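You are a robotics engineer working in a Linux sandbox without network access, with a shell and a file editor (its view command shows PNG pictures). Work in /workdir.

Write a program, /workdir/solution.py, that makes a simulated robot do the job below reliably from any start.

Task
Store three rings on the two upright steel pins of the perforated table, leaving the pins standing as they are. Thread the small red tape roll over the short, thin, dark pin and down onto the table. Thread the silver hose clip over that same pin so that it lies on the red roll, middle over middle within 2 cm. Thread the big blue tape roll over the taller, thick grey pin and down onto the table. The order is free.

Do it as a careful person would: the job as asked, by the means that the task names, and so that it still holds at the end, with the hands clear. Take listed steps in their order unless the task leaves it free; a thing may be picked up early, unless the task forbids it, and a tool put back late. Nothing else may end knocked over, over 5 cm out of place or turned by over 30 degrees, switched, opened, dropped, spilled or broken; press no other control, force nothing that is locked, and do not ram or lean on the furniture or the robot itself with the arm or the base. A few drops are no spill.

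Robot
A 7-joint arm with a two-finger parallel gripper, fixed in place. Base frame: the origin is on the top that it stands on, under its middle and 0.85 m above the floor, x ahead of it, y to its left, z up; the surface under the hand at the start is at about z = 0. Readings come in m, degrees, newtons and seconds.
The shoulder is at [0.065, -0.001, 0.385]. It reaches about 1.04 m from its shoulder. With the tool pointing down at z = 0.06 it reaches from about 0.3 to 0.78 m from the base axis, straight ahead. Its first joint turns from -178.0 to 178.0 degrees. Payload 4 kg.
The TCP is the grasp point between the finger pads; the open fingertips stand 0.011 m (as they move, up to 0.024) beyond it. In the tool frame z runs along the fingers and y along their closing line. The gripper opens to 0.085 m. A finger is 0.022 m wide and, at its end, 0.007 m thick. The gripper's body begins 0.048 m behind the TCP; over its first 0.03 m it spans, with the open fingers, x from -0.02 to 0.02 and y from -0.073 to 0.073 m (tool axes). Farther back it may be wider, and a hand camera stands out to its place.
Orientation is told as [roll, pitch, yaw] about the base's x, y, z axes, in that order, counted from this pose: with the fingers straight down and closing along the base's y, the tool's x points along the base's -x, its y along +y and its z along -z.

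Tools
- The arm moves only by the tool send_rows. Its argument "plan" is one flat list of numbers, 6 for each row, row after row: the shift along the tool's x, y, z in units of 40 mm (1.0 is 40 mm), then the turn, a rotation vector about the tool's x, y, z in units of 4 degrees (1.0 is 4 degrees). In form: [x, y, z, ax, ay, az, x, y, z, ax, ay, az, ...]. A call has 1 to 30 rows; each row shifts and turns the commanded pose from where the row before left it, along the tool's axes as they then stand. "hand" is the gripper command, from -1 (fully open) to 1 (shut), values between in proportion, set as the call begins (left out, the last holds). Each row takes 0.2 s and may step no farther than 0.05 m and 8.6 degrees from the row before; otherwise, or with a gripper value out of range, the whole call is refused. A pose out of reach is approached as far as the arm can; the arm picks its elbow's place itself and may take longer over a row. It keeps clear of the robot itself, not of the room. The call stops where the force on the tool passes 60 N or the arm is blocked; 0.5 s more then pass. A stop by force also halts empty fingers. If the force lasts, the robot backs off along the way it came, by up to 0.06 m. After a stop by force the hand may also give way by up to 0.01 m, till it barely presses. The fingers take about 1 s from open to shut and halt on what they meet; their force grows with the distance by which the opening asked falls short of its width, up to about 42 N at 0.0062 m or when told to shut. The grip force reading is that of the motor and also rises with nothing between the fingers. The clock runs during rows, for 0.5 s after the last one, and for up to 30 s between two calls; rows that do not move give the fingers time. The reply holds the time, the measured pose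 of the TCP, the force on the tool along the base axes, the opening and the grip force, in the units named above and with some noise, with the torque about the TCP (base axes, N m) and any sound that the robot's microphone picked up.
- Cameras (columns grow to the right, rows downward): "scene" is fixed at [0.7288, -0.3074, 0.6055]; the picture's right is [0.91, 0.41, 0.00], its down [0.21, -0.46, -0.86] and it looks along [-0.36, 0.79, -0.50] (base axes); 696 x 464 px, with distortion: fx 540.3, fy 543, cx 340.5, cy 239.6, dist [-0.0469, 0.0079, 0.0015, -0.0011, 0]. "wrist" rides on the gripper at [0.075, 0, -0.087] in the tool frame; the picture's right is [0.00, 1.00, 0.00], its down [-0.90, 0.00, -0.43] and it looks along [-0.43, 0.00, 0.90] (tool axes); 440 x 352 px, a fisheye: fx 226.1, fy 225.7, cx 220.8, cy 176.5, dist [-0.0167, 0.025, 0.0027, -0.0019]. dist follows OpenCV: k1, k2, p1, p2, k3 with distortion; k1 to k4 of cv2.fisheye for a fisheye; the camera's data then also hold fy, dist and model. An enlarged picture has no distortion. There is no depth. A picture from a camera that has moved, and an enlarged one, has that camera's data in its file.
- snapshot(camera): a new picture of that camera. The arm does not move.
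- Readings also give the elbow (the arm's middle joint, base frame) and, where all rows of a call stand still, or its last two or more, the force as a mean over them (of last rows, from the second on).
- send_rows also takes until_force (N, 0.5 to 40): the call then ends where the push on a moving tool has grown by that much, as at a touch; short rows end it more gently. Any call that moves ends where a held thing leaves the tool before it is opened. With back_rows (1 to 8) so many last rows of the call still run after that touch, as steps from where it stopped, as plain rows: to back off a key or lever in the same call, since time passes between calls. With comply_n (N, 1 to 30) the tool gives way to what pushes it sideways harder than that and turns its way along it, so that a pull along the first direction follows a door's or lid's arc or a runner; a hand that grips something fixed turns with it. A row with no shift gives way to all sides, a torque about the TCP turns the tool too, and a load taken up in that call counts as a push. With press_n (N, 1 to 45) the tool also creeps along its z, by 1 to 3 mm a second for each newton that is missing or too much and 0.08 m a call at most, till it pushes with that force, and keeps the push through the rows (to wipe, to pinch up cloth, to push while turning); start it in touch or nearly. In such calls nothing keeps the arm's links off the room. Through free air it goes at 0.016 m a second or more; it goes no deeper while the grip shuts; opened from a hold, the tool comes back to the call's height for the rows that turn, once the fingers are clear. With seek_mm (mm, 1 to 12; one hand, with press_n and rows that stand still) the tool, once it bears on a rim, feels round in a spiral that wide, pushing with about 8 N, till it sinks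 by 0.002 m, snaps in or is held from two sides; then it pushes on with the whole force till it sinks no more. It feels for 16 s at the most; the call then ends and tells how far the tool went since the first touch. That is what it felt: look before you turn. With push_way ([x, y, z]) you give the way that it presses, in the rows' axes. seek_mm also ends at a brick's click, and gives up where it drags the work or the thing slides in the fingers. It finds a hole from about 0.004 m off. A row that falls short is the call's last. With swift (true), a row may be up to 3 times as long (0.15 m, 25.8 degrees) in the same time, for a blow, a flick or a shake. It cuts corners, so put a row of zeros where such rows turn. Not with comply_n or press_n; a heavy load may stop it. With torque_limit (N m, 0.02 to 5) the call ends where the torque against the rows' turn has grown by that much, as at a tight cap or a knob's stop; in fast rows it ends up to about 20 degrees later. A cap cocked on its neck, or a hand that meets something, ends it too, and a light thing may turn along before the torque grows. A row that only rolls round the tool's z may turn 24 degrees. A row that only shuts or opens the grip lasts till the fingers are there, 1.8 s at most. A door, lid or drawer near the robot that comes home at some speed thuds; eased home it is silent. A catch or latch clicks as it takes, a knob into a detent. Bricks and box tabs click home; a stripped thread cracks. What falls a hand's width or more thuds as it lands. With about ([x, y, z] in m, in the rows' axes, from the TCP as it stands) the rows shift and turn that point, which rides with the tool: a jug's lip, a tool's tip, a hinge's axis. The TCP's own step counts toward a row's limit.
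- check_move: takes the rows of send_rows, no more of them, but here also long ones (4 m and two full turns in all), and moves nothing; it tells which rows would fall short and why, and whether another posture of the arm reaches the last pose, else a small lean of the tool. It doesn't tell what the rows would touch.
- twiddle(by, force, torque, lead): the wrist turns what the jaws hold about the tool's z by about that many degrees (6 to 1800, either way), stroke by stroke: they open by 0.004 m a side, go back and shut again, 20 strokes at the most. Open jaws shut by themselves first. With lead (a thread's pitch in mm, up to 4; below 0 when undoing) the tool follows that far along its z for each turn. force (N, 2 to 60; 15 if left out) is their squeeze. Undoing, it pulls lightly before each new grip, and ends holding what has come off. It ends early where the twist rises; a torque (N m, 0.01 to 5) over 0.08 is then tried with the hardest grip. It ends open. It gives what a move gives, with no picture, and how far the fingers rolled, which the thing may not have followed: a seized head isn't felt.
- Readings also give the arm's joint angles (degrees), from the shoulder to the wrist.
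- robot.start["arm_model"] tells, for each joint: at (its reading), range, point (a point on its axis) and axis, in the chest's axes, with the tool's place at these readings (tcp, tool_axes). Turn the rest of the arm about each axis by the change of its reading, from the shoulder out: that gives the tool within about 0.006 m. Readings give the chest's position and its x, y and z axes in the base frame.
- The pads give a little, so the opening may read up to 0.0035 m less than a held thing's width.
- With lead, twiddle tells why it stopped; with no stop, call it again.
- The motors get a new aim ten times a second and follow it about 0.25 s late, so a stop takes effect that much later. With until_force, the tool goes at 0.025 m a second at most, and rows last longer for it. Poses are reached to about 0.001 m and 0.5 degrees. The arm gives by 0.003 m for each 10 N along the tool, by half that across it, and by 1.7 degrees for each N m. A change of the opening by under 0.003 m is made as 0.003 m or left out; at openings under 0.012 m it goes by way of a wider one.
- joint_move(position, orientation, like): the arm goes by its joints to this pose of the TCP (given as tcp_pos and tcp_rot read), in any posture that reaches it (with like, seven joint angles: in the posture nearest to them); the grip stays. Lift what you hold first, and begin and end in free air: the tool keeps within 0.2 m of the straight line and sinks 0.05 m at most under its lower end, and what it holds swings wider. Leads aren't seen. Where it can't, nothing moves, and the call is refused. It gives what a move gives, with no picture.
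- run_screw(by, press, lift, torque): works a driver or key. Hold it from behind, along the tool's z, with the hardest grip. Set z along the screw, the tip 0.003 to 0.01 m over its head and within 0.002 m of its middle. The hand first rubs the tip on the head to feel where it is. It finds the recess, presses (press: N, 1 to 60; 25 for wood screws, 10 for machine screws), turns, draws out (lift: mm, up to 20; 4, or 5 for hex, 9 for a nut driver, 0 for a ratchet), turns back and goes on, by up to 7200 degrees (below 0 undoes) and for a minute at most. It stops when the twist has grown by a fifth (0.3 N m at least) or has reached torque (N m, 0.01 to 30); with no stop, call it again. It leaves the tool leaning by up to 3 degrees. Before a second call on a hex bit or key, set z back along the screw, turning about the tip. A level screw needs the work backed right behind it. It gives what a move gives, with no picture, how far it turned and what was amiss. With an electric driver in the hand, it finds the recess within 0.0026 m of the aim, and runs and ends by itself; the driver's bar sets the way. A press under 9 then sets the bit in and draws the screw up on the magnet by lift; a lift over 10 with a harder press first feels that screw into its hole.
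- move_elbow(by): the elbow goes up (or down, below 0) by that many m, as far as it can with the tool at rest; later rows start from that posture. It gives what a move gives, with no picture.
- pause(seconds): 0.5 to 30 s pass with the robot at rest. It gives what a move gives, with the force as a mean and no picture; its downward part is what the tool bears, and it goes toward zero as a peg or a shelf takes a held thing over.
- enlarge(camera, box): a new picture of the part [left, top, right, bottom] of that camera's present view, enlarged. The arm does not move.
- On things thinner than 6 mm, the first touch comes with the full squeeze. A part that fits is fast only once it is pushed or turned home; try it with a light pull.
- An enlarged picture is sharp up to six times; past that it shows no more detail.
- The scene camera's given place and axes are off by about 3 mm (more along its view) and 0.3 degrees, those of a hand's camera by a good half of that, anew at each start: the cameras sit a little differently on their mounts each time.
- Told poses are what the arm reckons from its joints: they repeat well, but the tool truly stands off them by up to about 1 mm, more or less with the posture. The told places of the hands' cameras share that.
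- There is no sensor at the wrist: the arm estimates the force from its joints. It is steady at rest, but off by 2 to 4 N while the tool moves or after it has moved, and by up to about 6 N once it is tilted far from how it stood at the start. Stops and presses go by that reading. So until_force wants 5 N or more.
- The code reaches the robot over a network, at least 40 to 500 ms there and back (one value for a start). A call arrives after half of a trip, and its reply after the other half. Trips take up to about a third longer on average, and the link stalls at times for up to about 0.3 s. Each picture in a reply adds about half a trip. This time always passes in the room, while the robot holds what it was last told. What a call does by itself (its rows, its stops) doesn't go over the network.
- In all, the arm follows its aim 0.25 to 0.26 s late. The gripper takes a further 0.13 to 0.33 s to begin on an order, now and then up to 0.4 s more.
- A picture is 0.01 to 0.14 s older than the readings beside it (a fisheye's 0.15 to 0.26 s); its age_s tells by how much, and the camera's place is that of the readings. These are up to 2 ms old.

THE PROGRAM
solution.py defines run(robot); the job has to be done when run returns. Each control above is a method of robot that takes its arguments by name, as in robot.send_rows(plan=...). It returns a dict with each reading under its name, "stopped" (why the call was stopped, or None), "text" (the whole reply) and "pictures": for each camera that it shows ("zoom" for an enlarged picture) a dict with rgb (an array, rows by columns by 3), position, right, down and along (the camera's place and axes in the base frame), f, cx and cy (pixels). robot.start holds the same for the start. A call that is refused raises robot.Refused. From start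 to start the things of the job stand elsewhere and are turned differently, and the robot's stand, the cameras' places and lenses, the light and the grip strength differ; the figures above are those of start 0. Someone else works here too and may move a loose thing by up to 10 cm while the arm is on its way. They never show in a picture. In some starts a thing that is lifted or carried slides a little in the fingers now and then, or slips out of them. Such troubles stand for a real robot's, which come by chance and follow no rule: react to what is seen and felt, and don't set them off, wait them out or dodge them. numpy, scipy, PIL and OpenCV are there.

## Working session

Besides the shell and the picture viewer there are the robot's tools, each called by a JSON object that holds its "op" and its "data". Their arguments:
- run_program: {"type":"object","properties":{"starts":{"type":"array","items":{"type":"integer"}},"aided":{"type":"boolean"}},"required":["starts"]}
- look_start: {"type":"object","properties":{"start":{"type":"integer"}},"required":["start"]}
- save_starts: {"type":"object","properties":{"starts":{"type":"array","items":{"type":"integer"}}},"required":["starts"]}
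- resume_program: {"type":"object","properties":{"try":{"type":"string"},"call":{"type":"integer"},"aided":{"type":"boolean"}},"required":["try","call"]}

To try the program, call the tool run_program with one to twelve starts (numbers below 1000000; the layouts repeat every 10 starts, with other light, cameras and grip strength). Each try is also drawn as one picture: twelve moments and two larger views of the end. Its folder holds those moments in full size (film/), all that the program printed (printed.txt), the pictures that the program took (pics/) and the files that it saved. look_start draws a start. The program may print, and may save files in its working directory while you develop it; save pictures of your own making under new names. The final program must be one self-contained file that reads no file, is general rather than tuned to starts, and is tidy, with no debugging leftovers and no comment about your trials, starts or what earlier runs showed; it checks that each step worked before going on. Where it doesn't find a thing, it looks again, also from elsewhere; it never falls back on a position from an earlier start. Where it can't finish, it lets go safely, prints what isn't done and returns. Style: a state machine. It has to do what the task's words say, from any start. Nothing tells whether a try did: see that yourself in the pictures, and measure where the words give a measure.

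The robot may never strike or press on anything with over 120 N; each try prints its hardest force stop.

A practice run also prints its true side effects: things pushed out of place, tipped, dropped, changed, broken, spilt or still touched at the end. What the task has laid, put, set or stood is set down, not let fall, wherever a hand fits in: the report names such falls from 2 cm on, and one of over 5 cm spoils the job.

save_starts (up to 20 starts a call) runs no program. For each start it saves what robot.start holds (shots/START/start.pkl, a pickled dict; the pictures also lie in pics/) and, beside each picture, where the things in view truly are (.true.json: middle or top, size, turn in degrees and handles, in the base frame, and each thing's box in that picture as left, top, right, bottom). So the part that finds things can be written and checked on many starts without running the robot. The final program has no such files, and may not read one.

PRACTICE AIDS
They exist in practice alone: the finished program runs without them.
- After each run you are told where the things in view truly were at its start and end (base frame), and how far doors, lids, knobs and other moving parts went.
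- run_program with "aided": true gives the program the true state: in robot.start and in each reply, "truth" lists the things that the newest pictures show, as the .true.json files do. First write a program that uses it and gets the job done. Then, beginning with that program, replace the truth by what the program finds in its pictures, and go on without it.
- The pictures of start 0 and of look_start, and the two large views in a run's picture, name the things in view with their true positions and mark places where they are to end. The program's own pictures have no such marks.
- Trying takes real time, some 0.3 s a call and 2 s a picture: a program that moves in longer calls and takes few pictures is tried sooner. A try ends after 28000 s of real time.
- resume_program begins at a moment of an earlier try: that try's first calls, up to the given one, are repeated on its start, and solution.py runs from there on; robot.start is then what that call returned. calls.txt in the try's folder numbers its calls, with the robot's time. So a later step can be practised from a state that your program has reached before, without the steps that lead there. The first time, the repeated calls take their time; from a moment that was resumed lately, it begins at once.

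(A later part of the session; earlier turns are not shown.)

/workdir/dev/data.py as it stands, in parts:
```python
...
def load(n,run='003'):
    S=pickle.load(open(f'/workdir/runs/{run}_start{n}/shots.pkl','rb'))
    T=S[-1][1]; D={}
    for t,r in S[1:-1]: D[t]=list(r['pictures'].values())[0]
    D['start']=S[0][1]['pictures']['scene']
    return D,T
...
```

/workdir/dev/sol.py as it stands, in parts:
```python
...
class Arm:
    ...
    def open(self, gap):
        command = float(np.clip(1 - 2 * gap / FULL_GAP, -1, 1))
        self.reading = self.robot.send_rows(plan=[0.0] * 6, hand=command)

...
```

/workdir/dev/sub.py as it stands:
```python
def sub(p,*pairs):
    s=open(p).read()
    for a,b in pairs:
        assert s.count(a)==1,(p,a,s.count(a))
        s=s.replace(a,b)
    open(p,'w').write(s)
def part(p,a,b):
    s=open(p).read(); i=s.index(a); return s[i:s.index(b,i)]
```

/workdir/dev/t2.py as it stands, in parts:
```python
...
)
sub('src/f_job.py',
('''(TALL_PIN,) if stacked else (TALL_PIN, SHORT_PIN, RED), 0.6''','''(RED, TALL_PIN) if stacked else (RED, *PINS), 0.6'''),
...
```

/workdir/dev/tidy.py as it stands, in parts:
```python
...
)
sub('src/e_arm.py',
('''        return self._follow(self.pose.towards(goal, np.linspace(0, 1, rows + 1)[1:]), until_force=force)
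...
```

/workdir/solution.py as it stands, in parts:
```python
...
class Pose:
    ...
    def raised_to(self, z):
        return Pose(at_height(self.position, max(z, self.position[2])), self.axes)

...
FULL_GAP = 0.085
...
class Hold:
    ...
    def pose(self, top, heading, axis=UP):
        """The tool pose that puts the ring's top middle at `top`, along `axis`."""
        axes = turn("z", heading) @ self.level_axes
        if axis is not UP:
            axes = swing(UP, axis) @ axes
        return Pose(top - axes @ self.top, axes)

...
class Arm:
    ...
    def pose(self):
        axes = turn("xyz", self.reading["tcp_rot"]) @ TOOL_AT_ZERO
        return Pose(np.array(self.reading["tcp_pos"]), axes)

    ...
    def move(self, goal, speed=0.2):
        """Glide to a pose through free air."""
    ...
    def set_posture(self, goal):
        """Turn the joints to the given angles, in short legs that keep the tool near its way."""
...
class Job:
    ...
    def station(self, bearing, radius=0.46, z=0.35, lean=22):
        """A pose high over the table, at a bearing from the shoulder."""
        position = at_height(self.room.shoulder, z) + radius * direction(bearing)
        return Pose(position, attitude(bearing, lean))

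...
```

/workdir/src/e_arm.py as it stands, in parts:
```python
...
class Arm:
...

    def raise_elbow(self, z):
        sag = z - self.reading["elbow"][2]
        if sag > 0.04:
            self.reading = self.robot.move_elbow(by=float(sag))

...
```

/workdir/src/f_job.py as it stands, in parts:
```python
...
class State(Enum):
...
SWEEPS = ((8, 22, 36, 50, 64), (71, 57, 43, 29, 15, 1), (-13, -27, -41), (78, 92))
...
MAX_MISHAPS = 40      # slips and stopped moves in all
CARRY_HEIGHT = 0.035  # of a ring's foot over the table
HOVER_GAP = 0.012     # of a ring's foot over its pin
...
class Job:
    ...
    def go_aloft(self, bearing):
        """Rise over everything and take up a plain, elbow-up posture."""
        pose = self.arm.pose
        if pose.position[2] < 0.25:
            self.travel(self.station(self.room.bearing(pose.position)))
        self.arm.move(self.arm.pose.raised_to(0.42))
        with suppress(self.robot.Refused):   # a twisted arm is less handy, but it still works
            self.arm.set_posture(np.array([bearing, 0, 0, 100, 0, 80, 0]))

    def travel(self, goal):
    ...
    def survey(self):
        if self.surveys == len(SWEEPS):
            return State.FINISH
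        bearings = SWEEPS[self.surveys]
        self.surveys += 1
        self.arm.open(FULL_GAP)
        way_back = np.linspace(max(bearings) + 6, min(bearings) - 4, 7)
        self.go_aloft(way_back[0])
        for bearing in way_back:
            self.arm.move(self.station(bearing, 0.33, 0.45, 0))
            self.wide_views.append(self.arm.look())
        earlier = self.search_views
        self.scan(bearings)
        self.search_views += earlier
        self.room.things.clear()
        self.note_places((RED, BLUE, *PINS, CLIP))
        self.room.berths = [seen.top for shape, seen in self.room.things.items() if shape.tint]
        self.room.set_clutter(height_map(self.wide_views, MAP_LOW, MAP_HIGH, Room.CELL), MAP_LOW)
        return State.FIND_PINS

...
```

{"op": "run_program", "data": {"starts": [100,101,102,103,104,105,106,107,108,109], "aided": false}}

```text
start 100: the program ran to its end; ended at 325 s after 147 calls; force stops 0; side effects: none; picture: runs/019_start100/film.png
truly, at the start (base frame, m): insulating tape middle [0.542, 0.24, 0.01], turned -17.0 degrees; short stop pin middle [0.5, 0.4, 0.005], turned 90.0 degrees; hose clip middle [0.616, 0.572, 0.006], turned -178.0 degrees; masking tape middle [0.635, 0.465, 0.013], turned -79.0 degrees; long stop pin middle [0.35, 0.55, 0.023], turned 90.0 degrees; worn copper nozzle middle [0.091, 0.543, 0.04], turned -59.0 degrees; touch sensor switch middle [0.196, 0.614, 0.072], slid to 0.0 (shut 0.0, open 0.012); laser cladding head middle [0.214, 0.617, 0.042], turned -59.0 degrees; flange nut middle [0.05, 0.25, 0.052], turned 90.0 degrees; strap clamp middle [0.041, 0.248, 0.014], turned 102.0 degrees; fibre dust cap middle [0.309, 0.676, 0.04], turned -59.0 degrees
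truly, at the end (base frame, m): insulating tape middle [0.542, 0.24, 0.01], turned -17.0 degrees; short stop pin middle [0.5, 0.4, 0.005], turned 90.0 degrees; hose clip middle [0.616, 0.572, 0.006], turned -178.0 degrees; masking tape middle [0.635, 0.465, 0.013], turned -79.0 degrees; long stop pin middle [0.35, 0.55, 0.023], turned 90.0 degrees; touch sensor switch middle [0.196, 0.614, 0.072], slid to 0.0 (shut 0.0, open 0.012); fibre dust cap middle [0.309, 0.676, 0.04], turned -59.0 degrees; laser cladding head middle [0.214, 0.617, 0.042], turned -59.0 degrees; worn copper nozzle middle [0.091, 0.543, 0.04], turned -59.0 degrees; grey metal block middle [0.315, 0.166, 0.144], turned 90.0 degrees; steel base plate middle [0.284, 0.169, 0.01], turned 90.0 degrees; flange nut middle [0.05, 0.25, 0.052], turned 90.0 degrees; strap clamp middle [0.041, 0.248, 0.014], turned 102.0 degrees
truly, parts that move: touch sensor switch slides from 0 (shut) to 12 (open) mm: 0 at the start, 0 to 0 on the way, 0 at the end; degreaser bottle trigger turns from 0 (shut) to 20 (open) degrees: -0 at the start, -0 to -0 on the way, -0 at the end; gauge lifting lever turns from 0 (shut) to 60 (open) degrees: 60 at the start, 60 to 60 on the way, 60 at the end
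Step SURVEY was cut short: stopped in row 1: the arm was blocked (arm near the robot's body); the commanded pose is now the measured one
Step RECOVER was cut short: stopped in row 1: the arm was blocked (arm near the robot's body); the commanded pose is now the measured one
Step RECOVER was cut short: stopped in row 1: the arm was blocked (arm near the robot's body); the commanded pose is now the measured one
Step RECOVER was cut short: stopped in row 1: the arm was blocked (arm near the robot's body); the commanded pose is now the measured one
Step RECOVER was cut short: stopped in row 1: the arm was blocked (arm near the robot's body); the commanded pose is now the measured one
Step RECOVER was cut short: stopped in row 1: the arm was blocked (arm near the robot's body); the commanded pose is now the measured one
Step RECOVER was cut short: stopped in row 1: the arm was blocked (arm near the robot's body); the commanded pose is now the measured one
Step RECOVER was cut short: stopped in row 2: the arm was blocked (arm near the robot's body); the commanded pose is now the measured one
Step RECOVER was cut short: stopped in row 2: the arm was blocked (arm near the robot's body); the commanded pose is now the measured one
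Step SURVEY was cut short: stopped in row 3: the arm was blocked (arm near the robot's body); the commanded pose is now the measured one
Not done: the red tape roll is not stored on the short pin.
Not done: the hose clip is not stored on the short pin.
Not done: the blue tape roll is not stored on the tall pin.

start 101: the program ran to its end; ended at 320 s after 156 calls; force stops 0; side effects: none; picture: runs/019_start101/film.png
truly, at the start (base frame, m): insulating tape middle [0.594, 0.356, 0.01], turned -49.0 degrees; short stop pin middle [0.5, 0.4, 0.005], turned 90.0 degrees; hose clip middle [0.48, 0.566, 0.006], turned 169.0 degrees; masking tape middle [0.609, 0.61, 0.013], turned 144.0 degrees; long stop pin middle [0.35, 0.55, 0.023], turned 90.0 degrees; grey metal block middle [0.316, 0.166, 0.144], turned 90.0 degrees; nozzle tray middle [0.59, -0.16, 0.007], turned 92.0 degrees; new copper nozzle middle [0.591, -0.205, 0.033], turned 90.0 degrees; steel base plate middle [0.284, 0.169, 0.01], turned 90.0 degrees; dusting brush middle [0.422, -0.268, 0.008], turned -180.0 degrees
truly, at the end (base frame, m): insulating tape middle [0.5, 0.401, 0.01], turned -8.0 degrees; short stop pin middle [0.5, 0.4, 0.005], turned 90.0 degrees; hose clip middle [0.502, 0.405, 0.025], turned 158.0 degrees; masking tape middle [0.344, 0.539, 0.013], turned 160.0 degrees; long stop pin middle [0.35, 0.55, 0.023], turned 90.0 degrees; touch sensor switch middle [0.196, 0.614, 0.072], slid to 0.0 (shut 0.0, open 0.012); fibre dust cap middle [0.309, 0.676, 0.04], turned -59.0 degrees; laser cladding head middle [0.214, 0.617, 0.042], turned -59.0 degrees; worn copper nozzle middle [0.091, 0.543, 0.04], turned -59.0 degrees; grey metal block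 middle [0.316, 0.166, 0.144], turned 90.0 degrees; steel base plate middle [0.284, 0.169, 0.01], turned 90.0 degrees; flange nut middle [0.05, 0.25, 0.052], turned 90.0 degrees
truly, parts that move: touch sensor switch slides from 0 (shut) to 12 (open) mm: 0 at the start, 0 to 0 on the way, 0 at the end
All three rings are stored on their pins.

start 102: the program ran to its end; ended at 292 s after 154 calls; force stops 0; side effects: none; picture: runs/019_start102/film.png
truly, at the start (base frame, m): insulating tape middle [0.588, 0.427, 0.01], turned -147.0 degrees; short stop pin middle [0.5, 0.4, 0.005], turned 90.0 degrees; hose clip middle [0.442, 0.601, 0.006], turned 180.0 degrees; masking tape middle [0.672, 0.287, 0.013], turned -15.0 degrees; long stop pin middle [0.35, 0.55, 0.023], turned 90.0 degrees; grey metal block middle [0.315, 0.166, 0.144], turned 90.0 degrees; steel base plate middle [0.284, 0.169, 0.01], turned 90.0 degrees
truly, at the end (base frame, m): insulating tape middle [0.5, 0.401, 0.01], turned -141.0 degrees; short stop pin middle [0.5, 0.4, 0.005], turned 90.0 degrees; hose clip middle [0.502, 0.406, 0.025], turned 165.0 degrees; masking tape middle [0.361, 0.544, 0.013], turned 26.0 degrees; long stop pin middle [0.35, 0.55, 0.023], turned 90.0 degrees; fibre dust cap middle [0.309, 0.676, 0.04], turned -59.0 degrees; touch sensor switch middle [0.196, 0.614, 0.072], slid to 0.0 (shut 0.0, open 0.012); laser cladding head middle [0.214, 0.617, 0.042], turned -59.0 degrees; worn copper nozzle middle [0.091, 0.543, 0.04], turned -59.0 degrees; grey metal block middle [0.315, 0.166, 0.144], turned 90.0 degrees; steel base plate middle [0.284, 0.169, 0.01], turned 90.0 degrees; flange nut middle [0.05, 0.25, 0.052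], turned 90.0 degrees
truly, parts that move: touch sensor switch slides from 0 (shut) to 12 (open) mm: 0 at the start, 0 to 0 on the way, 0 at the end
All three rings are stored on their pins.

start 103: the program ran to its end; ended at 303 s after 155 calls; force stops 0; side effects: none; picture: runs/019_start103/film.png
truly, at the start (base frame, m): insulating tape middle [0.57, 0.09, 0.01], turned 174.0 degrees; short stop pin middle [0.5, 0.4, 0.005], turned 90.0 degrees; hose clip middle [0.556, 0.641, 0.006], turned 148.0 degrees; masking tape middle [0.64, 0.466, 0.013], turned -158.0 degrees; long stop pin middle [0.35, 0.55, 0.023], turned 90.0 degrees; grey metal block middle [0.315, 0.166, 0.144], turned 90.0 degrees; touch sensor switch middle [0.196, 0.614, 0.072], slid to 0.0 (shut 0.0, open 0.012); steel base plate middle [0.284, 0.169, 0.01], turned 90.0 degrees; flange nut middle [0.05, 0.25, 0.052], turned 90.0 degrees; laser cladding head middle [0.214, 0.617, 0.042], turned -59.0 degrees; worn copper nozzle middle [0.091, 0.543, 0.04], turned -59.0 degrees
truly, at the end (base frame, m): insulating tape middle [0.5, 0.4, 0.01], turned -131.0 degrees; short stop pin middle [0.5, 0.4, 0.005], turned 90.0 degrees; hose clip middle [0.5, 0.406, 0.025], turned 178.0 degrees; masking tape middle [0.362, 0.545, 0.013], turned -124.0 degrees; long stop pin middle [0.35, 0.55, 0.023], turned 90.0 degrees; fibre dust cap middle [0.309, 0.676, 0.04], turned -59.0 degrees; touch sensor switch middle [0.196, 0.614, 0.072], slid to 0.0 (shut 0.0, open 0.012); laser cladding head middle [0.214, 0.617, 0.042], turned -59.0 degrees; worn copper nozzle middle [0.091, 0.543, 0.04], turned -59.0 degrees; grey metal block middle [0.315, 0.166, 0.144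], turned 90.0 degrees; steel base plate middle [0.284, 0.169, 0.01], turned 90.0 degrees
truly, parts that move: touch sensor switch slides from 0 (shut) to 12 (open) mm: 0 at the start, 0 to 0 on the way, 0 at the end
All three rings are stored on their pins.

start 104: the program ran to its end; ended at 265 s after 145 calls; force stops 0; side effects: none; picture: runs/019_start104/film.png
truly, at the start (base frame, m): insulating tape middle [0.558, 0.159, 0.01], turned 93.0 degrees; short stop pin middle [0.5, 0.4, 0.005], turned 90.0 degrees; hose clip middle [0.539, 0.663, 0.006], turned -37.0 degrees; masking tape middle [0.664, 0.422, 0.013], turned -48.0 degrees; long stop pin middle [0.35, 0.55, 0.023], turned 90.0 degrees; grey metal block middle [0.315, 0.166, 0.144], turned 90.0 degrees; steel base plate middle [0.284, 0.169, 0.01], turned 90.0 degrees
truly, at the end (base frame, m): insulating tape middle [0.5, 0.402, 0.01], turned 118.0 degrees; short stop pin middle [0.5, 0.4, 0.005], turned 90.0 degrees; hose clip middle [0.498, 0.396, 0.025], turned -5.0 degrees; masking tape middle [0.362, 0.545, 0.013], turned -20.0 degrees; long stop pin middle [0.35, 0.55, 0.023], turned 90.0 degrees; fibre dust cap middle [0.309, 0.676, 0.04], turned -59.0 degrees; touch sensor switch middle [0.196, 0.614, 0.072], slid to 0.0 (shut 0.0, open 0.012); laser cladding head middle [0.214, 0.617, 0.042], turned -59.0 degrees; worn copper nozzle middle [0.091, 0.543, 0.04], turned -59.0 degrees; grey metal block middle [0.315, 0.166, 0.144], turned 90.0 degrees; steel base plate middle [0.284, 0.169, 0.01], turned 90.0 degrees; flange nut middle [0.05, 0.25, 0.052], turned 90.0 degrees
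truly, parts that move: touch sensor switch slides from 0 (shut) to 12 (open) mm: 0 at the start, 0 to 0 on the way, 0 at the end
All three rings are stored on their pins.

start 105: the program ran to its end; ended at 275 s after 147 calls; force stops 0; side effects: none; picture: runs/019_start105/film.png
truly, at the start (base frame, m): insulating tape middle [0.514, 0.178, 0.01], turned 163.0 degrees; short stop pin middle [0.5, 0.4, 0.005], turned 90.0 degrees; hose clip middle [0.561, 0.659, 0.006], turned 92.0 degrees; masking tape middle [0.616, 0.445, 0.013], turned 142.0 degrees; long stop pin middle [0.35, 0.55, 0.023], turned 90.0 degrees; worn copper nozzle middle [0.091, 0.543, 0.04], turned -59.0 degrees; touch sensor switch middle [0.196, 0.614, 0.072], slid to 0.0 (shut 0.0, open 0.012); flange nut middle [0.05, 0.25, 0.052], turned 90.0 degrees; laser cladding head middle [0.214, 0.617, 0.042], turned -59.0 degrees; strap clamp middle [0.041, 0.248, 0.014], turned 102.0 degrees; grey metal block middle [0.315, 0.166, 0.144], turned 90.0 degrees; fibre dust cap middle [0.309, 0.676, 0.04], turned -59.0 degrees
truly, at the end (base frame, m): insulating tape middle [0.501, 0.401, 0.01], turned 178.0 degrees; short stop pin middle [0.5, 0.4, 0.005], turned 90.0 degrees; hose clip middle [0.505, 0.398, 0.025], turned 63.0 degrees; masking tape middle [0.361, 0.545, 0.013], turned 167.0 degrees; long stop pin middle [0.35, 0.55, 0.023], turned 90.0 degrees; fibre dust cap middle [0.309, 0.676, 0.04], turned -59.0 degrees; touch sensor switch middle [0.196, 0.614, 0.072], slid to 0.0 (shut 0.0, open 0.012); laser cladding head middle [0.214, 0.617, 0.042], turned -59.0 degrees; worn copper nozzle middle [0.091, 0.543, 0.04], turned -59.0 degrees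; grey metal block middle [0.315, 0.166, 0.144], turned 90.0 degrees; steel base plate middle [0.284, 0.169, 0.01], turned 90.0 degrees; flange nut middle [0.05, 0.25, 0.052], turned 90.0 degrees
truly, parts that move: touch sensor switch slides from 0 (shut) to 12 (open) mm: 0 at the start, 0 to 0 on the way, 0 at the end
All three rings are stored on their pins.

start 106: the program ran to its end; ended at 341 s after 172 calls; force stops 0; side effects: none; picture: runs/019_start106/film.png
truly, at the start (base frame, m): insulating tape middle [0.564, 0.199, 0.01], turned 109.0 degrees; short stop pin middle [0.5, 0.4, 0.005], turned 90.0 degrees; hose clip middle [0.572, 0.413, 0.006], turned -175.0 degrees; masking tape middle [0.513, 0.572, 0.013], turned -103.0 degrees; long stop pin middle [0.35, 0.55, 0.023], turned 90.0 degrees; touch sensor switch middle [0.196, 0.614, 0.072], slid to 0.0 (shut 0.0, open 0.012); worn copper nozzle middle [0.091, 0.543, 0.04], turned -59.0 degrees; laser cladding head middle [0.214, 0.617, 0.042], turned -59.0 degrees; fibre dust cap middle [0.309, 0.676, 0.04], turned -59.0 degrees; flange nut middle [0.05, 0.25, 0.052], turned 90.0 degrees; grey metal block middle [0.315, 0.166, 0.144], turned 90.0 degrees; strap clamp middle [0.041, 0.248, 0.014], turned 102.0 degrees
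truly, at the end (base frame, m): insulating tape middle [0.5, 0.401, 0.01], turned 130.0 degrees; short stop pin middle [0.5, 0.4, 0.005], turned 90.0 degrees; hose clip middle [0.499, 0.405, 0.025], turned -171.0 degrees; masking tape middle [0.361, 0.542, 0.013], turned -84.0 degrees; long stop pin middle [0.35, 0.55, 0.023], turned 90.0 degrees; fibre dust cap middle [0.309, 0.676, 0.04], turned -59.0 degrees; touch sensor switch middle [0.196, 0.614, 0.072], slid to 0.0 (shut 0.0, open 0.012); laser cladding head middle [0.214, 0.617, 0.042], turned -59.0 degrees; worn copper nozzle middle [0.091, 0.543, 0.04], turned -59.0 degrees; grey metal block middle [0.315, 0.166, 0.144], turned 90.0 degrees; steel base plate middle [0.284, 0.169, 0.01], turned 90.0 degrees; flange nut middle [0.05, 0.25, 0.052], turned 90.0 degrees
truly, parts that move: touch sensor switch slides from 0 (shut) to 12 (open) mm: 0 at the start, 0 to 0 on the way, 0 at the end
Step GRIP was cut short: the ring is not in the fingers
All three rings are stored on their pins.

start 107: the program ran to its end; ended at 270 s after 143 calls; force stops 0; side effects: none; picture: runs/019_start107/film.png
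truly, at the start (base frame, m): insulating tape middle [0.627, 0.114, 0.01], turned 112.0 degrees; short stop pin middle [0.5, 0.4, 0.005], turned 90.0 degrees; hose clip middle [0.489, 0.608, 0.006], turned -45.0 degrees; masking tape middle [0.638, 0.427, 0.013], turned -160.0 degrees; long stop pin middle [0.35, 0.55, 0.023], turned 90.0 degrees; grey metal block middle [0.316, 0.166, 0.144], turned 90.0 degrees; steel base plate middle [0.284, 0.169, 0.01], turned 90.0 degrees; nozzle tray middle [0.59, -0.16, 0.007], turned 92.0 degrees; new copper nozzle middle [0.591, -0.205, 0.033], turned 90.0 degrees
truly, at the end (base frame, m): insulating tape middle [0.501, 0.401, 0.01], turned 144.0 degrees; short stop pin middle [0.5, 0.4, 0.005], turned 90.0 degrees; hose clip middle [0.496, 0.4, 0.025], turned -99.0 degrees; masking tape middle [0.361, 0.544, 0.013], turned -135.0 degrees; long stop pin middle [0.35, 0.55, 0.023], turned 90.0 degrees; fibre dust cap middle [0.309, 0.676, 0.04], turned -59.0 degrees; touch sensor switch middle [0.196, 0.614, 0.072], slid to 0.0 (shut 0.0, open 0.012); laser cladding head middle [0.214, 0.617, 0.042], turned -59.0 degrees; worn copper nozzle middle [0.091, 0.543, 0.04], turned -59.0 degrees; grey metal block middle [0.316, 0.166, 0.144], turned 90.0 degrees; steel base plate middle [0.284, 0.169, 0.01], turned 90.0 degrees
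truly, parts that move: touch sensor switch slides from 0 (shut) to 12 (open) mm: 0 at the start, 0 to 0 on the way, 0 at the end
All three rings are stored on their pins.

start 108: the program ran to its end; ended at 303 s after 146 calls; force stops 0; side effects: none; picture: runs/019_start108/film.png
truly, at the start (base frame, m): insulating tape middle [0.56, 0.091, 0.01], turned -87.0 degrees; short stop pin middle [0.5, 0.4, 0.005], turned 90.0 degrees; hose clip middle [0.502, 0.46, 0.006], turned 131.0 degrees; masking tape middle [0.655, 0.478, 0.013], turned -170.0 degrees; long stop pin middle [0.35, 0.55, 0.023], turned 90.0 degrees; grey metal block middle [0.316, 0.166, 0.144], turned 90.0 degrees; nozzle tray middle [0.59, -0.16, 0.007], turned 92.0 degrees; new copper nozzle middle [0.591, -0.205, 0.033], turned 90.0 degrees; steel base plate middle [0.284, 0.169, 0.01], turned 90.0 degrees; dusting brush middle [0.422, -0.268, 0.008], turned -180.0 degrees
truly, at the end (base frame, m): insulating tape middle [0.5, 0.4, 0.01], turned -55.0 degrees; short stop pin middle [0.5, 0.4, 0.005], turned 90.0 degrees; hose clip middle [0.504, 0.404, 0.025], turned 128.0 degrees; masking tape middle [0.362, 0.544, 0.013], turned -145.0 degrees; long stop pin middle [0.35, 0.55, 0.023], turned 90.0 degrees; fibre dust cap middle [0.309, 0.676, 0.04], turned -59.0 degrees; touch sensor switch middle [0.196, 0.614, 0.072], slid to 0.0 (shut 0.0, open 0.012); laser cladding head middle [0.214, 0.617, 0.042], turned -59.0 degrees; worn copper nozzle middle [0.091, 0.543, 0.04], turned -59.0 degrees; grey metal block middle [0.316, 0.166, 0.144], turned 90.0 degrees; steel base plate middle [0.284, 0.169, 0.01], turned 90.0 degrees
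truly, parts that move: touch sensor switch slides from 0 (shut) to 12 (open) mm: 0 at the start, 0 to 0 on the way, 0 at the end
All three rings are stored on their pins.

start 109: the program ran to its end; ended at 276 s after 143 calls; force stops 0; side effects: none; picture: runs/019_start109/film.png
truly, at the start (base frame, m): insulating tape middle [0.565, 0.215, 0.01], turned -173.0 degrees; short stop pin middle [0.5, 0.4, 0.005], turned 90.0 degrees; hose clip middle [0.439, 0.663, 0.006], turned -61.0 degrees; masking tape middle [0.611, 0.471, 0.013], turned -49.0 degrees; long stop pin middle [0.35, 0.55, 0.023], turned 90.0 degrees; grey metal block middle [0.316, 0.166, 0.144], turned 90.0 degrees; steel base plate middle [0.284, 0.169, 0.01], turned 90.0 degrees; flange nut middle [0.05, 0.25, 0.052], turned 90.0 degrees; touch sensor switch middle [0.196, 0.614, 0.072], slid to 0.0 (shut 0.0, open 0.012); laser cladding head middle [0.214, 0.617, 0.042], turned -59.0 degrees; worn copper nozzle middle [0.091, 0.543, 0.04], turned -59.0 degrees; strap clamp middle [0.041, 0.248, 0.014], turned 102.0 degrees; fibre dust cap middle [0.309, 0.676, 0.04], turned -59.0 degrees
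truly, at the end (base frame, m): insulating tape middle [0.501, 0.401, 0.01], turned -154.0 degrees; short stop pin middle [0.5, 0.4, 0.005], turned 90.0 degrees; hose clip middle [0.496, 0.401, 0.025], turned -116.0 degrees; masking tape middle [0.36, 0.541, 0.013], turned -25.0 degrees; long stop pin middle [0.35, 0.55, 0.023], turned 90.0 degrees; fibre dust cap middle [0.309, 0.676, 0.04], turned -59.0 degrees; touch sensor switch middle [0.196, 0.614, 0.072], slid to 0.0 (shut 0.0, open 0.012); laser cladding head middle [0.214, 0.617, 0.042], turned -59.0 degrees; worn copper nozzle middle [0.091, 0.543, 0.04], turned -59.0 degrees; grey metal block middle [0.316, 0.166, 0.144], turned 90.0 degrees; steel base plate middle [0.284, 0.169, 0.01], turned 90.0 degrees; flange nut middle [0.05, 0.25, 0.052], turned 90.0 degrees
truly, parts that move: touch sensor switch slides from 0 (shut) to 12 (open) mm: 0 at the start, 0 to 0 on the way, 0 at the end
All three rings are stored on their pins.
```

View /workdir/runs/019_start100/film.png

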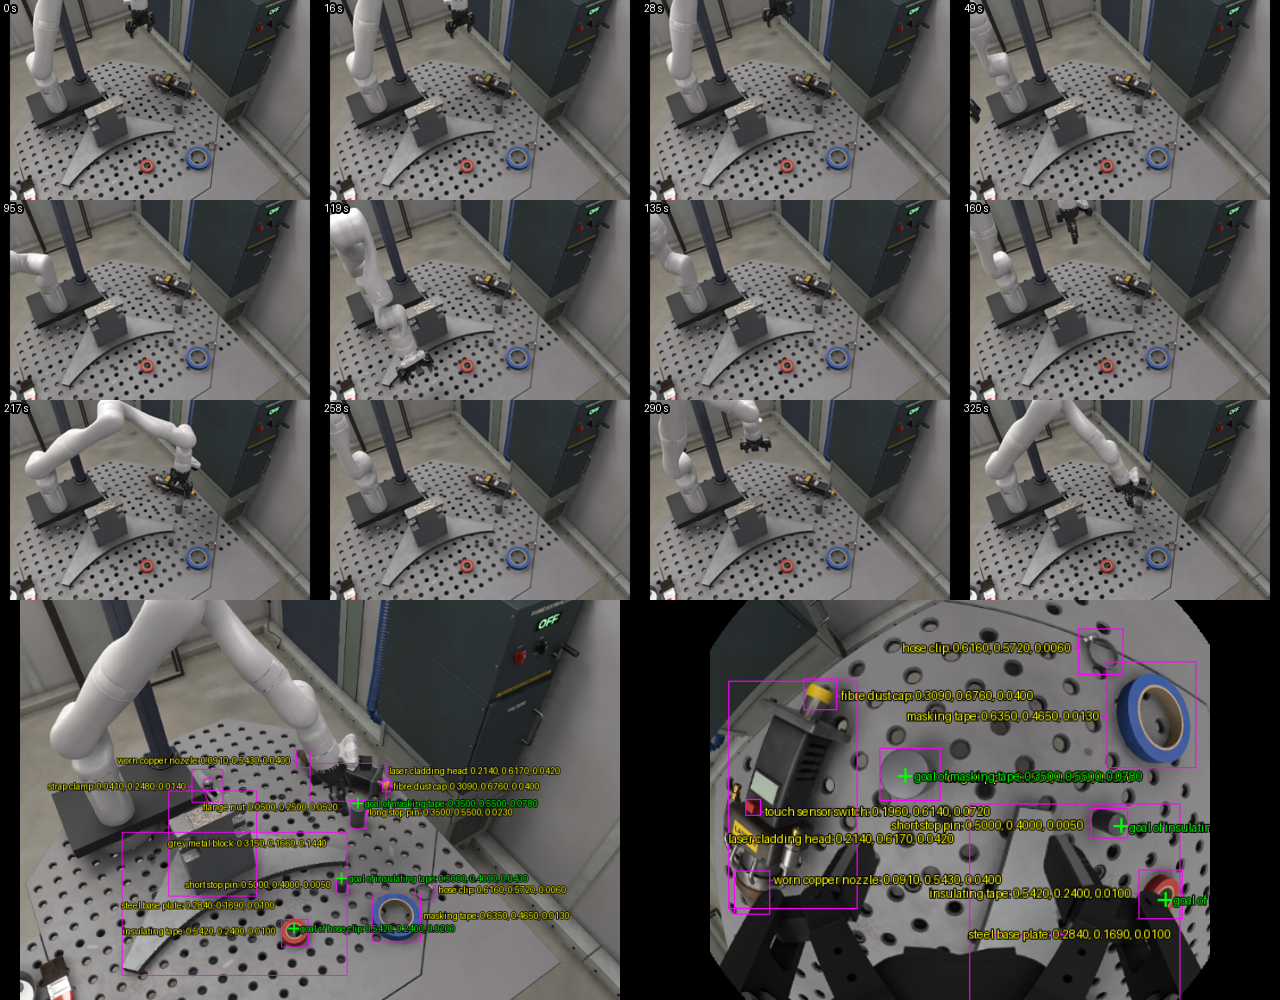

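```bash
cd /workdir && ls runs/019_start100; cut -c1-200 runs/019_start100/calls.txt | head -90
```

```text
calls.txt
film
film.png
pics
printed.txt
solution.py
1 0.9 s send_rows
2 1.9 s send_rows
3 3.0 s send_rows
4 4.0 s send_rows
5 5.1 s send_rows
6 6.1 s send_rows
7 7.1 s send_rows
8 8.2 s send_rows
9 9.3 s send_rows
10 10.3 s send_rows
11 11.4 s send_rows
12 12.4 s send_rows
13 13.4 s send_rows
14 14.5 s send_rows
15 15.6 s send_rows
16 16.7 s send_rows
17 17.8 s send_rows
18 18.9 s send_rows
19 20.0 s send_rows
20 21.7 s send_rows
21 23.1 s send_rows
22 24.8 s joint_move
23 26.4 s joint_move
24 27.7 s send_rows
25 28.8 s send_rows
26 30.2 s joint_move
27 31.5 s joint_move
28 32.5 s send_rows
29 35.8 s joint_move
30 38.9 s joint_move
31 40.4 s send_rows
32 40.7 s snapshot
33 42.5 s send_rows
34 42.9 s snapshot
35 44.8 s send_rows
36 45.2 s snapshot
37 47.0 s send_rows
38 47.4 s snapshot
39 49.2 s send_rows
40 49.6 s snapshot
41 51.4 s send_rows
42 51.8 s snapshot
43 53.6 s send_rows
44 54.0 s snapshot
45 56.6 s send_rows
46 59.1 s send_rows
47 59.5 s snapshot
48 60.0 s enlarge
49 62.5 s send_rows
50 62.8 s snapshot
51 63.4 s enlarge
52 65.9 s send_rows
53 66.3 s snapshot
54 66.8 s enlarge
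55 95.3 s send_rows
56 95.6 s enlarge
57 98.2 s send_rows
58 98.6 s enlarge
59 101.0 s send_rows
60 101.4 s enlarge
61 105.4 s send_rows
62 105.8 s enlarge
63 110.3 s send_rows
64 110.6 s enlarge
65 113.7 s send_rows
66 114.1 s enlarge
67 119.3 s send_rows
68 119.6 s enlarge
69 123.7 s send_rows
70 127.1 s send_rows
71 127.5 s enlarge
72 130.3 s send_rows
73 130.7 s enlarge
74 132.2 s send_rows
75 135.2 s send_rows
76 137.1 s send_rows
77 140.2 s joint_move
78 143.4 s joint_move
79 149.2 s send_rows
80 149.6 s snapshot
81 151.4 s send_rows
82 151.8 s snapshot
83 153.7 s send_rows
84 154.0 s snapshot
85 155.8 s send_rows
86 156.2 s snapshot
87 158.1 s send_rows
88 158.5 s snapshot
89 160.4 s send_rows
90 160.8 s snapshot
```

{"op": "save_starts", "data": {"starts": [100,110,120,130,140,150,160,170,180,190]}}

```text
shots/100: start.pkl, pics/000_scene.true.json, pics/000_wrist.true.json
shots/110: start.pkl, pics/000_scene.true.json, pics/000_wrist.true.json
shots/120: start.pkl, pics/000_scene.true.json, pics/000_wrist.true.json
shots/130: start.pkl, pics/000_scene.true.json, pics/000_wrist.true.json
shots/140: start.pkl, pics/000_scene.true.json, pics/000_wrist.true.json
shots/150: start.pkl, pics/000_scene.true.json, pics/000_wrist.true.json
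shots/160: start.pkl, pics/000_scene.true.json, pics/000_wrist.true.json
shots/170: start.pkl, pics/000_scene.true.json, pics/000_wrist.true.json
shots/180: start.pkl, pics/000_scene.true.json, pics/000_wrist.true.json
shots/190: start.pkl, pics/000_scene.true.json, pics/000_wrist.true.json
```

```bash
cd /workdir && python3 - <<'EOF'
import pickle,glob,numpy as np
for d in sorted(glob.glob('shots/*/start.pkl'),key=lambda s:int(s.split('/')[1])):
    s=pickle.load(open(d,'rb'))
    print(d.split('/')[1],s['tcp_pos'],s['tcp_rot'],s['joint angles'],np.round(s['elbow'],2),np.round(s['arm_model']['point'][0],3))
print(s['arm_model']['range'])
EOF
```

```text
0 [0.0806, 0.4209, 0.3727] [-0.1, 0.1, 0.0] [83.9, 17.5, -4.1, 91.9, 1.2, 70.7, 91.7] [0.08 0.12 0.79] [ 0.06   0.    -0.128]
1 [0.0746, 0.454, 0.3769] [0.2, 0.0, 0.1] [85.0, 21.4, -4.2, 85.4, 1.6, 73.1, 90.6] [0.08 0.15 0.78] [ 0.06   0.    -0.128]
2 [0.4603, 0.0164, 0.3427] [0.0, -0.1, 0.0] [-38.8, 27.0, -59.4, 98.3, 24.8, 69.0, 153.0] [ 0.2  -0.12  0.76] [ 0.06   0.    -0.128]
3 [0.2542, 0.4042, 0.3872] [0.0, 0.0, 0.0] [61.3, 20.3, -4.1, 85.0, 1.5, 74.6, 114.5] [0.14 0.12 0.78] [ 0.06   0.    -0.128]
4 [0.5389, 0.0666, 0.3341] [0.0, 0.1, 0.0] [-23.1, 37.5, -54.3, 83.2, 30.7, 75.1, 146.6] [ 0.29 -0.11  0.72] [ 0.06   0.    -0.128]
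5 [0.4619, 0.2488, 0.3379] [0.0, 0.0, 0.1] [14.2, 28.2, -27.0, 85.7, 13.3, 69.3, 136.8] [0.25 0.04 0.76] [ 0.06   0.    -0.128]
6 [0.4262, 0.0105, 0.3856] [-0.2, -0.1, 0.0] [122.8, -41.3, 80.7, 101.6, 40.9, 87.4, 132.6] [ 0.22 -0.22  0.7 ] [ 0.06   0.    -0.128]
7 [0.2981, 0.4251, 0.3649] [0.1, -0.1, 0.0] [61.0, 26.1, 0.7, 80.3, -0.3, 73.6, 119.7] [0.15 0.16 0.76] [ 0.06   0.    -0.128]
8 [0.1383, 0.4323, 0.3796] [0.1, 0.0, 0.1] [77.8, 19.3, -2.4, 87.9, 0.8, 72.8, 99.7] [0.1  0.14 0.78] [ 0.06   0.    -0.128]
9 [0.0352, 0.4455, 0.3399] [0.0, 0.0, 0.1] [89.0, 22.2, -5.7, 91.3, 2.3, 66.5, 84.9] [0.07 0.16 0.77] [ 0.06   0.    -0.128]
10 [0.1203, 0.4241, 0.2943] [0.0, 0.0, 0.0] [76.4, 23.2, -7.4, 99.4, 3.4, 57.6, 95.0] [0.1  0.16 0.77] [ 0.06   0.    -0.128]
11 [0.21, 0.4092, 0.3874] [0.1, 0.0, 0.0] [67.2, 18.6, -3.4, 87.5, 1.1, 73.8, 109.3] [0.12 0.12 0.78] [ 0.06   0.    -0.128]
12 [0.0351, 0.4588, 0.2964] [0.0, 0.0, 0.0] [87.5, 26.7, -7.9, 93.3, 4.0, 60.3, 83.4] [0.07 0.19 0.76] [ 0.06   0.    -0.128]
13 [0.5424, 0.0324, 0.3028] [0.0, 0.0, 0.0] [-29.0, 41.5, -58.3, 86.5, 36.2, 72.4, 146.0] [ 0.3  -0.14  0.7 ] [ 0.06   0.    -0.128]
14 [0.2499, 0.3866, 0.3772] [-0.1, 0.0, -0.1] [60.6, 18.5, -4.1, 89.6, 1.4, 72.0, 114.9] [0.13 0.11 0.78] [ 0.06   0.    -0.128]
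15 [0.4189, 0.1088, 0.3033] [0.0, 0.0, 0.0] [-19.7, 23.1, -48.9, 107.1, 20.3, 58.8, 142.3] [ 0.21 -0.06  0.77] [ 0.06   0.    -0.128]
16 [0.3142, 0.2782, 0.3387] [0.0, -0.1, 0.0] [44.6, 13.6, -3.4, 104.1, 1.0, 62.3, 131.5] [0.13 0.06 0.79] [ 0.06   0.    -0.128]
17 [0.5282, 0.1419, 0.3659] [0.0, 0.0, 0.0] [-11.4, 34.6, -49.6, 78.3, 26.2, 78.8, 141.8] [ 0.29 -0.05  0.73] [ 0.06   0.    -0.128]
18 [0.4699, 0.1299, 0.3593] [0.1, -0.1, 0.0] [-15.8, 26.6, -49.5, 91.1, 20.9, 72.0, 142.7] [ 0.23 -0.06  0.76] [ 0.06   0.    -0.128]
19 [0.4639, 0.0672, 0.3461] [-0.1, -0.1, 0.1] [-28.0, 26.1, -54.2, 96.3, 22.6, 69.2, 148.5] [ 0.22 -0.09  0.77] [ 0.06   0.    -0.128]
100 [0.0825, 0.4851, 0.3706] [0.0, 0.0, 0.1] [90.3, 25.6, 5.0, 80.0, -2.2, 74.5, 94.8] [0.06 0.18 0.76] [ 0.06   0.    -0.128]
110 [0.5131, 0.1803, 0.3092] [0.0, 0.0, 0.0] [-3.2, 35.2, -41.3, 85.4, 24.1, 68.5, 138.2] [ 0.3  -0.02  0.73] [ 0.06   0.    -0.128]
120 [0.5578, -0.0521, 0.3585] [0.0, -0.1, -0.1] [21.4, 32.9, 47.4, 79.3, -24.1, 78.1, -153.9] [0.28 0.08 0.74] [ 0.06   0.    -0.128]
130 [0.3266, 0.2888, 0.3881] [0.0, 0.0, 0.0] [41.6, 13.2, -6.9, 94.9, 1.7, 72.0, 131.1] [0.13 0.06 0.8 ] [ 0.06   0.    -0.128]
140 [0.5091, 0.1272, 0.3515] [0.0, 0.0, 0.0] [-15.2, 32.9, -51.3, 84.8, 26.0, 74.8, 141.6] [ 0.27 -0.07  0.74] [ 0.06   0.    -0.128]
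150 [0.5437, 0.0055, 0.3045] [0.0, -0.1, 0.2] [-33.8, 43.4, -62.7, 86.4, 39.4, 74.3, 146.8] [ 0.29 -0.17  0.69] [ 0.06   0.    -0.128]
160 [0.1204, 0.5004, 0.3072] [0.0, 0.0, 0.1] [79.4, 31.3, -5.7, 83.0, 3.3, 65.9, 94.4] [0.1  0.21 0.75] [ 0.06   0.    -0.128]
170 [0.5437, 0.0358, 0.2956] [0.0, 0.0, 0.0] [-28.8, 42.5, -59.0, 86.9, 37.5, 72.0, 144.7] [ 0.3  -0.14  0.7 ] [ 0.06   0.    -0.128]
180 [0.2382, 0.3833, 0.3342] [0.0, 0.0, 0.0] [60.6, 19.7, -5.8, 96.4, 2.2, 64.0, 113.1] [0.13 0.12 0.78] [ 0.06   0.    -0.128]
190 [0.5601, -0.0231, 0.3553] [0.0, 0.0, 0.0] [24.5, 33.1, 47.0, 79.6, -24.1, 77.6, -157.1] [0.28 0.09 0.73] [ 0.06   0.    -0.128]
[[-175.0, 175.0], [-126.0, 126.0], [-175.0, 175.0], [2.0, 145.0], [-175.0, 175.0], [-117.0, 117.0], [-175.0, 175.0]]
```

View /workdir/shots/100/pics/000_scene.png

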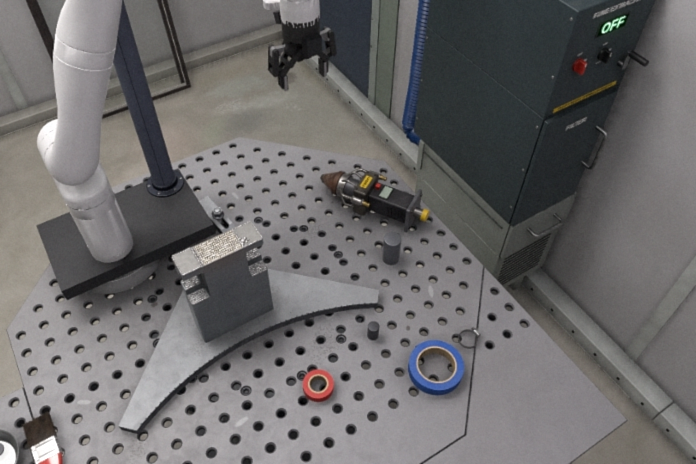

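```bash
cd /workdir && python3 - <<'EOF'
import pickle,json
s=pickle.load(open('shots/100/start.pkl','rb'))
print({k:v for k,v in s.items() if k not in('pictures','arm_model')})
p=s['pictures']['scene']; print({k:v for k,v in p.items() if k!='rgb'})
EOF
grep -l "robot's body" runs/*/log.txt runs/*/printed.txt 2>/dev/null | head; for f in runs/01[1-8]*/log.txt; do grep -m1 "#1 " $f | sed -E 's/.*\) (\[[^]]*\]) F.*(q\[[^]]*\]).*/\2/' ; done | sort -t[ -k2 -n | awk -F'[][,]' '$2>75' 
```

```text
{'stopped': None, 'text': 't: 0.0\ntcp_pos: [0.0825, 0.4851, 0.3706]\ntcp_rot: [0.0, 0.0, 0.1]\ncontact_force: [0.0, 0.0, 0.0]\nmoment: [0.0, 0.0, 0.0]\nfinger_gap: 0.0852\ngripper_force: 0.1\njoint angles: [90.3, 25.6, 5.0, 80.0, -2.2, 74.5, 94.8]\nelbow: [0.0641, 0.1819, 0.764]\nchest position: [-0.0001, 0.0, 0.3848]\nchest axes: [[1.0, 0.0004, 0.0], [-0.0004, 1.0, 0.0], [0.0, 0.0, 1.0]]', 't': 0.0, 'tcp_pos': [0.0825, 0.4851, 0.3706], 'tcp_rot': [0.0, 0.0, 0.1], 'contact_force': [0.0, 0.0, 0.0], 'moment': [0.0, 0.0, 0.0], 'finger_gap': 0.0852, 'gripper_force': 0.1, 'joint angles': [90.3, 25.6, 5.0, 80.0, -2.2, 74.5, 94.8], 'elbow': [0.0641, 0.1819, 0.764], 'chest position': [-0.0001, 0.0, 0.3848], 'chest axes': [[1.0, 0.0004, 0.0], [-0.0004, 1.0, 0.0], [0.0, 0.0, 1.0]]}
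{'position': array([ 1.0228, -0.0025,  1.1435]), 'right': array([0.5255, 0.8508, 0.    ]), 'down': array([ 0.6656, -0.4111, -0.6228]), 'along': array([-0.5299,  0.3273, -0.7823]), 'f': 605.5, 'cx': 340.5, 'cy': 239.6, 'fy': 608.5, 'dist': array([-0.0469,  0.0079,  0.0015, -0.0011,  0.    ]), 'model': 'radial', 'age_s': 0.103}
runs/019_start100/printed.txt
q[76, 21, -6, 87, 2, 72, 97]
q[78, 20, -5, 86, 2, 74, 97]
q[80, 21, -7, 100, 3, 60, 92]
q[80, 29, -6, 90, 3, 61, 93]
q[82, 31, 10, 78, -5, 71, 108]
q[83, 21, -5, 85, 2, 74, 91]
q[83, 21, -5, 85, 2, 74, 91]
q[85, 25, -5, 86, 2, 70, 90]
```

```bash
cd /workdir && cp solution.py dev/final_v1.py && cat > src/z_exp.py <<'EOF'

def run(robot):
    job = Job(robot); arm = job.arm
    def show(tag):
        r = arm.reading
        print(tag, np.round(arm.pose.position, 3), [round(q) for q in r["joint angles"]], (r["stopped"] or "")[:60])
    q = np.array(arm.reading["joint angles"]); show("start")
    try: arm.set_posture(q - [15, 0, 0, 0, 0, 0, 0])
    except Exception as e: print(e)
    show("swing")
    try: arm.move(arm.pose.raised_to(0.42))
    except Exception as e: pass
    show("raise")
    for b in (70, 74, 77, 82, 90, 98):
        try: arm.set_posture(np.array([b, 0, 0, 100, 0, 80, 0]))
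        except Exception as e: print(str(e)[:150])
        show(f"post{b}")
        try: arm.move(job.station(b, 0.33, 0.45, 0))
        except Exception as e: pass
        show(" high")
        try: arm.move(job.station(b))
        except Exception as e: pass
        show(" stat")
        try: arm.move(arm.pose.raised_to(0.42))
        except Exception as e: pass
        show(" up")
EOF
cat dev/final_v1.py src/z_exp.py > solution.py
```

```text
(no output)
```

{"op": "run_program", "data": {"starts": [100], "aided": true}}

```text
start 100: the program ran to its end; ended at 60 s after 27 calls; force stops 0; side effects: none; picture: runs/021_start100/film.png
truly, at the start (base frame, m): insulating tape middle [0.542, 0.24, 0.01], turned -17.0 degrees; short stop pin middle [0.5, 0.4, 0.005], turned 90.0 degrees; hose clip middle [0.616, 0.572, 0.006], turned -178.0 degrees; masking tape middle [0.635, 0.465, 0.013], turned -79.0 degrees; long stop pin middle [0.35, 0.55, 0.023], turned 90.0 degrees; worn copper nozzle middle [0.091, 0.543, 0.04], turned -59.0 degrees; touch sensor switch middle [0.196, 0.614, 0.072], slid to 0.0 (shut 0.0, open 0.012); laser cladding head middle [0.214, 0.617, 0.042], turned -59.0 degrees; flange nut middle [0.05, 0.25, 0.052], turned 90.0 degrees; strap clamp middle [0.041, 0.248, 0.014], turned 102.0 degrees; fibre dust cap middle [0.309, 0.676, 0.04], turned -59.0 degrees
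truly, at the end (base frame, m): insulating tape middle [0.542, 0.24, 0.01], turned -17.0 degrees; short stop pin middle [0.5, 0.4, 0.005], turned 90.0 degrees; hose clip middle [0.616, 0.572, 0.006], turned -178.0 degrees; masking tape middle [0.635, 0.465, 0.013], turned -79.0 degrees; long stop pin middle [0.35, 0.55, 0.023], turned 90.0 degrees; worn copper nozzle middle [0.091, 0.543, 0.04], turned -59.0 degrees; flange nut middle [0.05, 0.25, 0.052], turned 90.0 degrees; touch sensor switch middle [0.196, 0.614, 0.072], slid to 0.0 (shut 0.0, open 0.012)
truly, parts that move: touch sensor switch slides from 0 (shut) to 12 (open) mm: 0 at the start, 0 to 0 on the way, 0 at the end
start [0.082 0.485 0.371] [90, 26, 5, 80, -2, 74, 95] 
swing [0.208 0.462 0.37 ] [76, 26, 6, 80, -3, 75, 95] 
raise [0.208 0.462 0.42 ] [75, 24, 5, 73, -2, 83, 95] 
post70 [0.165 0.291 0.441] [73, 0, 3, 100, 0, 80, 0] 
 high [0.173 0.31  0.45 ] [72, 3, 3, 96, 0, 82, 1] 
 stat [0.217 0.432 0.351] [71, 10, 1, 111, 0, 37, 1] 
 up [0.217 0.432 0.42 ] [70, 6, 1, 102, 0, 50, 0] 
post74 [0.144 0.298 0.442] [71, 0, -3, 100, 0, 80, 0] 
 high [0.151 0.317 0.449] [71, 3, -3, 96, 0, 82, 0] 
 stat [0.187 0.442 0.35 ] [70, 10, -4, 111, 2, 37, -2] 
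 up [0.187 0.442 0.42 ] [70, 6, -5, 102, 1, 50, -1] 
post77 [0.129 0.302 0.442] [69, 0, -8, 100, 0, 80, 0] 
 high [0.134 0.321 0.45 ] [69, 3, -8, 95, 0, 82, 0] 
 stat [0.163 0.448 0.35 ] [74, 10, -3, 111, 1, 37, 0] 
 up [0.163 0.448 0.42 ] [73, 6, -4, 102, 0, 50, 0] 
post82 [0.102 0.307 0.442] [74, 0, -8, 100, 0, 80, 0] 
 high [0.106 0.327 0.449] [74, 3, -8, 96, 0, 82, 0] 
 stat [0.124 0.456 0.351] [80, 10, -2, 110, 1, 37, -1] 
 up [0.124 0.456 0.42 ] [79, 6, -3, 101, 0, 50, 0] 
post90 [0.059 0.31  0.442] [82, 0, -9, 100, 0, 80, 0] 
 high [0.06  0.331 0.45 ] [71, 4, -20, 95, 1, 82, -1] 
 stat [0.06 0.46 0.35] [73, 12, -20, 110, 8, 37, -7] 
 up [0.06  0.459 0.421] [71, 7, -21, 101, 4, 51, -4] 
it found no way there; nothing moved
post98 [0.06  0.459 0.421] [71, 7, -21, 101, 4, 51, -4] 
 high [0.014 0.327 0.449] [38, 10, -69, 94, 9, 82, -10] 
 stat [-0.004  0.455  0.35 ] [53, 19, -58, 109, 29, 41, -26] 
 up [-0.004  0.455  0.42 ] [45, 15, -65, 100, 21, 53, -19]
```

```bash
cd /workdir && cat > dev/t4.py <<'EOF'
import sys; sys.path.insert(0,'dev')
from sub import sub
sub('src/e_arm.py',
('''    def raise_elbow(self, z):
''','''    def swing_to_front(self, angle):
        """Turn the whole arm about its base by an angle, towards straight ahead."""
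        joints = np.array(self.reading["joint angles"])
        joints[0] -= np.clip(joints[0], -angle, angle)
        self.set_posture(joints)

    def raise_elbow(self, z):
'''))
sub('src/f_job.py',
('''        self.arm.move(self.arm.pose.raised_to(0.42))
        with suppress(self.robot.Refused):   # a twisted arm is less handy, but it still works
            self.arm.set_posture(np.array([bearing, 0, 0, 100, 0, 80, 0]))
''','''        try:
            self.arm.move(self.arm.pose.raised_to(ALOFT))
        except Stuck:   # far to the side, the rising arm comes too near the post on its own stand
            self.arm.swing_to_front(15)
            self.arm.move(self.arm.pose.raised_to(ALOFT))
        with suppress(self.robot.Refused):   # a twisted arm is less handy, but it still works
            self.arm.set_posture(np.array([np.clip(bearing, -60, 60), 0, 0, 100, 0, 80, 0]))
'''),
('''CARRY_HEIGHT = 0.035''','''ALOFT = 0.42          # height of the TCP at which the arm may change its posture
CARRY_HEIGHT = 0.035'''),
('''        if self.surveys == len(SWEEPS):
            return State.FINISH
        bearings = SWEEPS[self.surveys]
        self.surveys += 1
        self.arm.open(FULL_GAP)
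        way_back = np.linspace(max(bearings) + 6, min(bearings) - 4, 7)
        self.go_aloft(way_back[0])
''','''        if self.surveys == 2 * len(SWEEPS):
            return State.FINISH
        bearings = SWEEPS[self.surveys % len(SWEEPS)]
        way_back = np.linspace(max(bearings) + 6, min(bearings) - 4, 7)
        self.arm.open(FULL_GAP)
        self.go_aloft(way_back[0])
        self.surveys += 1
'''))
EOF
python3 dev/t4.py && dev/build.sh && awk 'length>100' solution.py
```

```text
1514 solution.py
```

{"op": "save_starts", "data": {"starts": [1000,1001,1002,1003,1004,1005,1006,1007,1008,1009,1010,1011,1012,1013,1014,1015,1016,1017,1018,1019]}}

```text
shots/1000: start.pkl, pics/000_scene.true.json, pics/000_wrist.true.json
shots/1001: start.pkl, pics/000_scene.true.json, pics/000_wrist.true.json
shots/1002: start.pkl, pics/000_scene.true.json, pics/000_wrist.true.json
shots/1003: start.pkl, pics/000_scene.true.json, pics/000_wrist.true.json
shots/1004: start.pkl, pics/000_scene.true.json, pics/000_wrist.true.json
shots/1005: start.pkl, pics/000_scene.true.json, pics/000_wrist.true.json
shots/1006: start.pkl, pics/000_scene.true.json, pics/000_wrist.true.json
shots/1007: start.pkl, pics/000_scene.true.json, pics/000_wrist.true.json
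shots/1008: start.pkl, pics/000_scene.true.json, pics/000_wrist.true.json
shots/1009: start.pkl, pics/000_scene.true.json, pics/000_wrist.true.json
shots/1010: start.pkl, pics/000_scene.true.json, pics/000_wrist.true.json
shots/1011: start.pkl, pics/000_scene.true.json, pics/000_wrist.true.json
shots/1012: start.pkl, pics/000_scene.true.json, pics/000_wrist.true.json
shots/1013: start.pkl, pics/000_scene.true.json, pics/000_wrist.true.json
shots/1014: start.pkl, pics/000_scene.true.json, pics/000_wrist.true.json
shots/1015: start.pkl, pics/000_scene.true.json, pics/000_wrist.true.json
shots/1016: start.pkl, pics/000_scene.true.json, pics/000_wrist.true.json
shots/1017: start.pkl, pics/000_scene.true.json, pics/000_wrist.true.json
shots/1018: start.pkl, pics/000_scene.true.json, pics/000_wrist.true.json
shots/1019: start.pkl, pics/000_scene.true.json, pics/000_wrist.true.json
```

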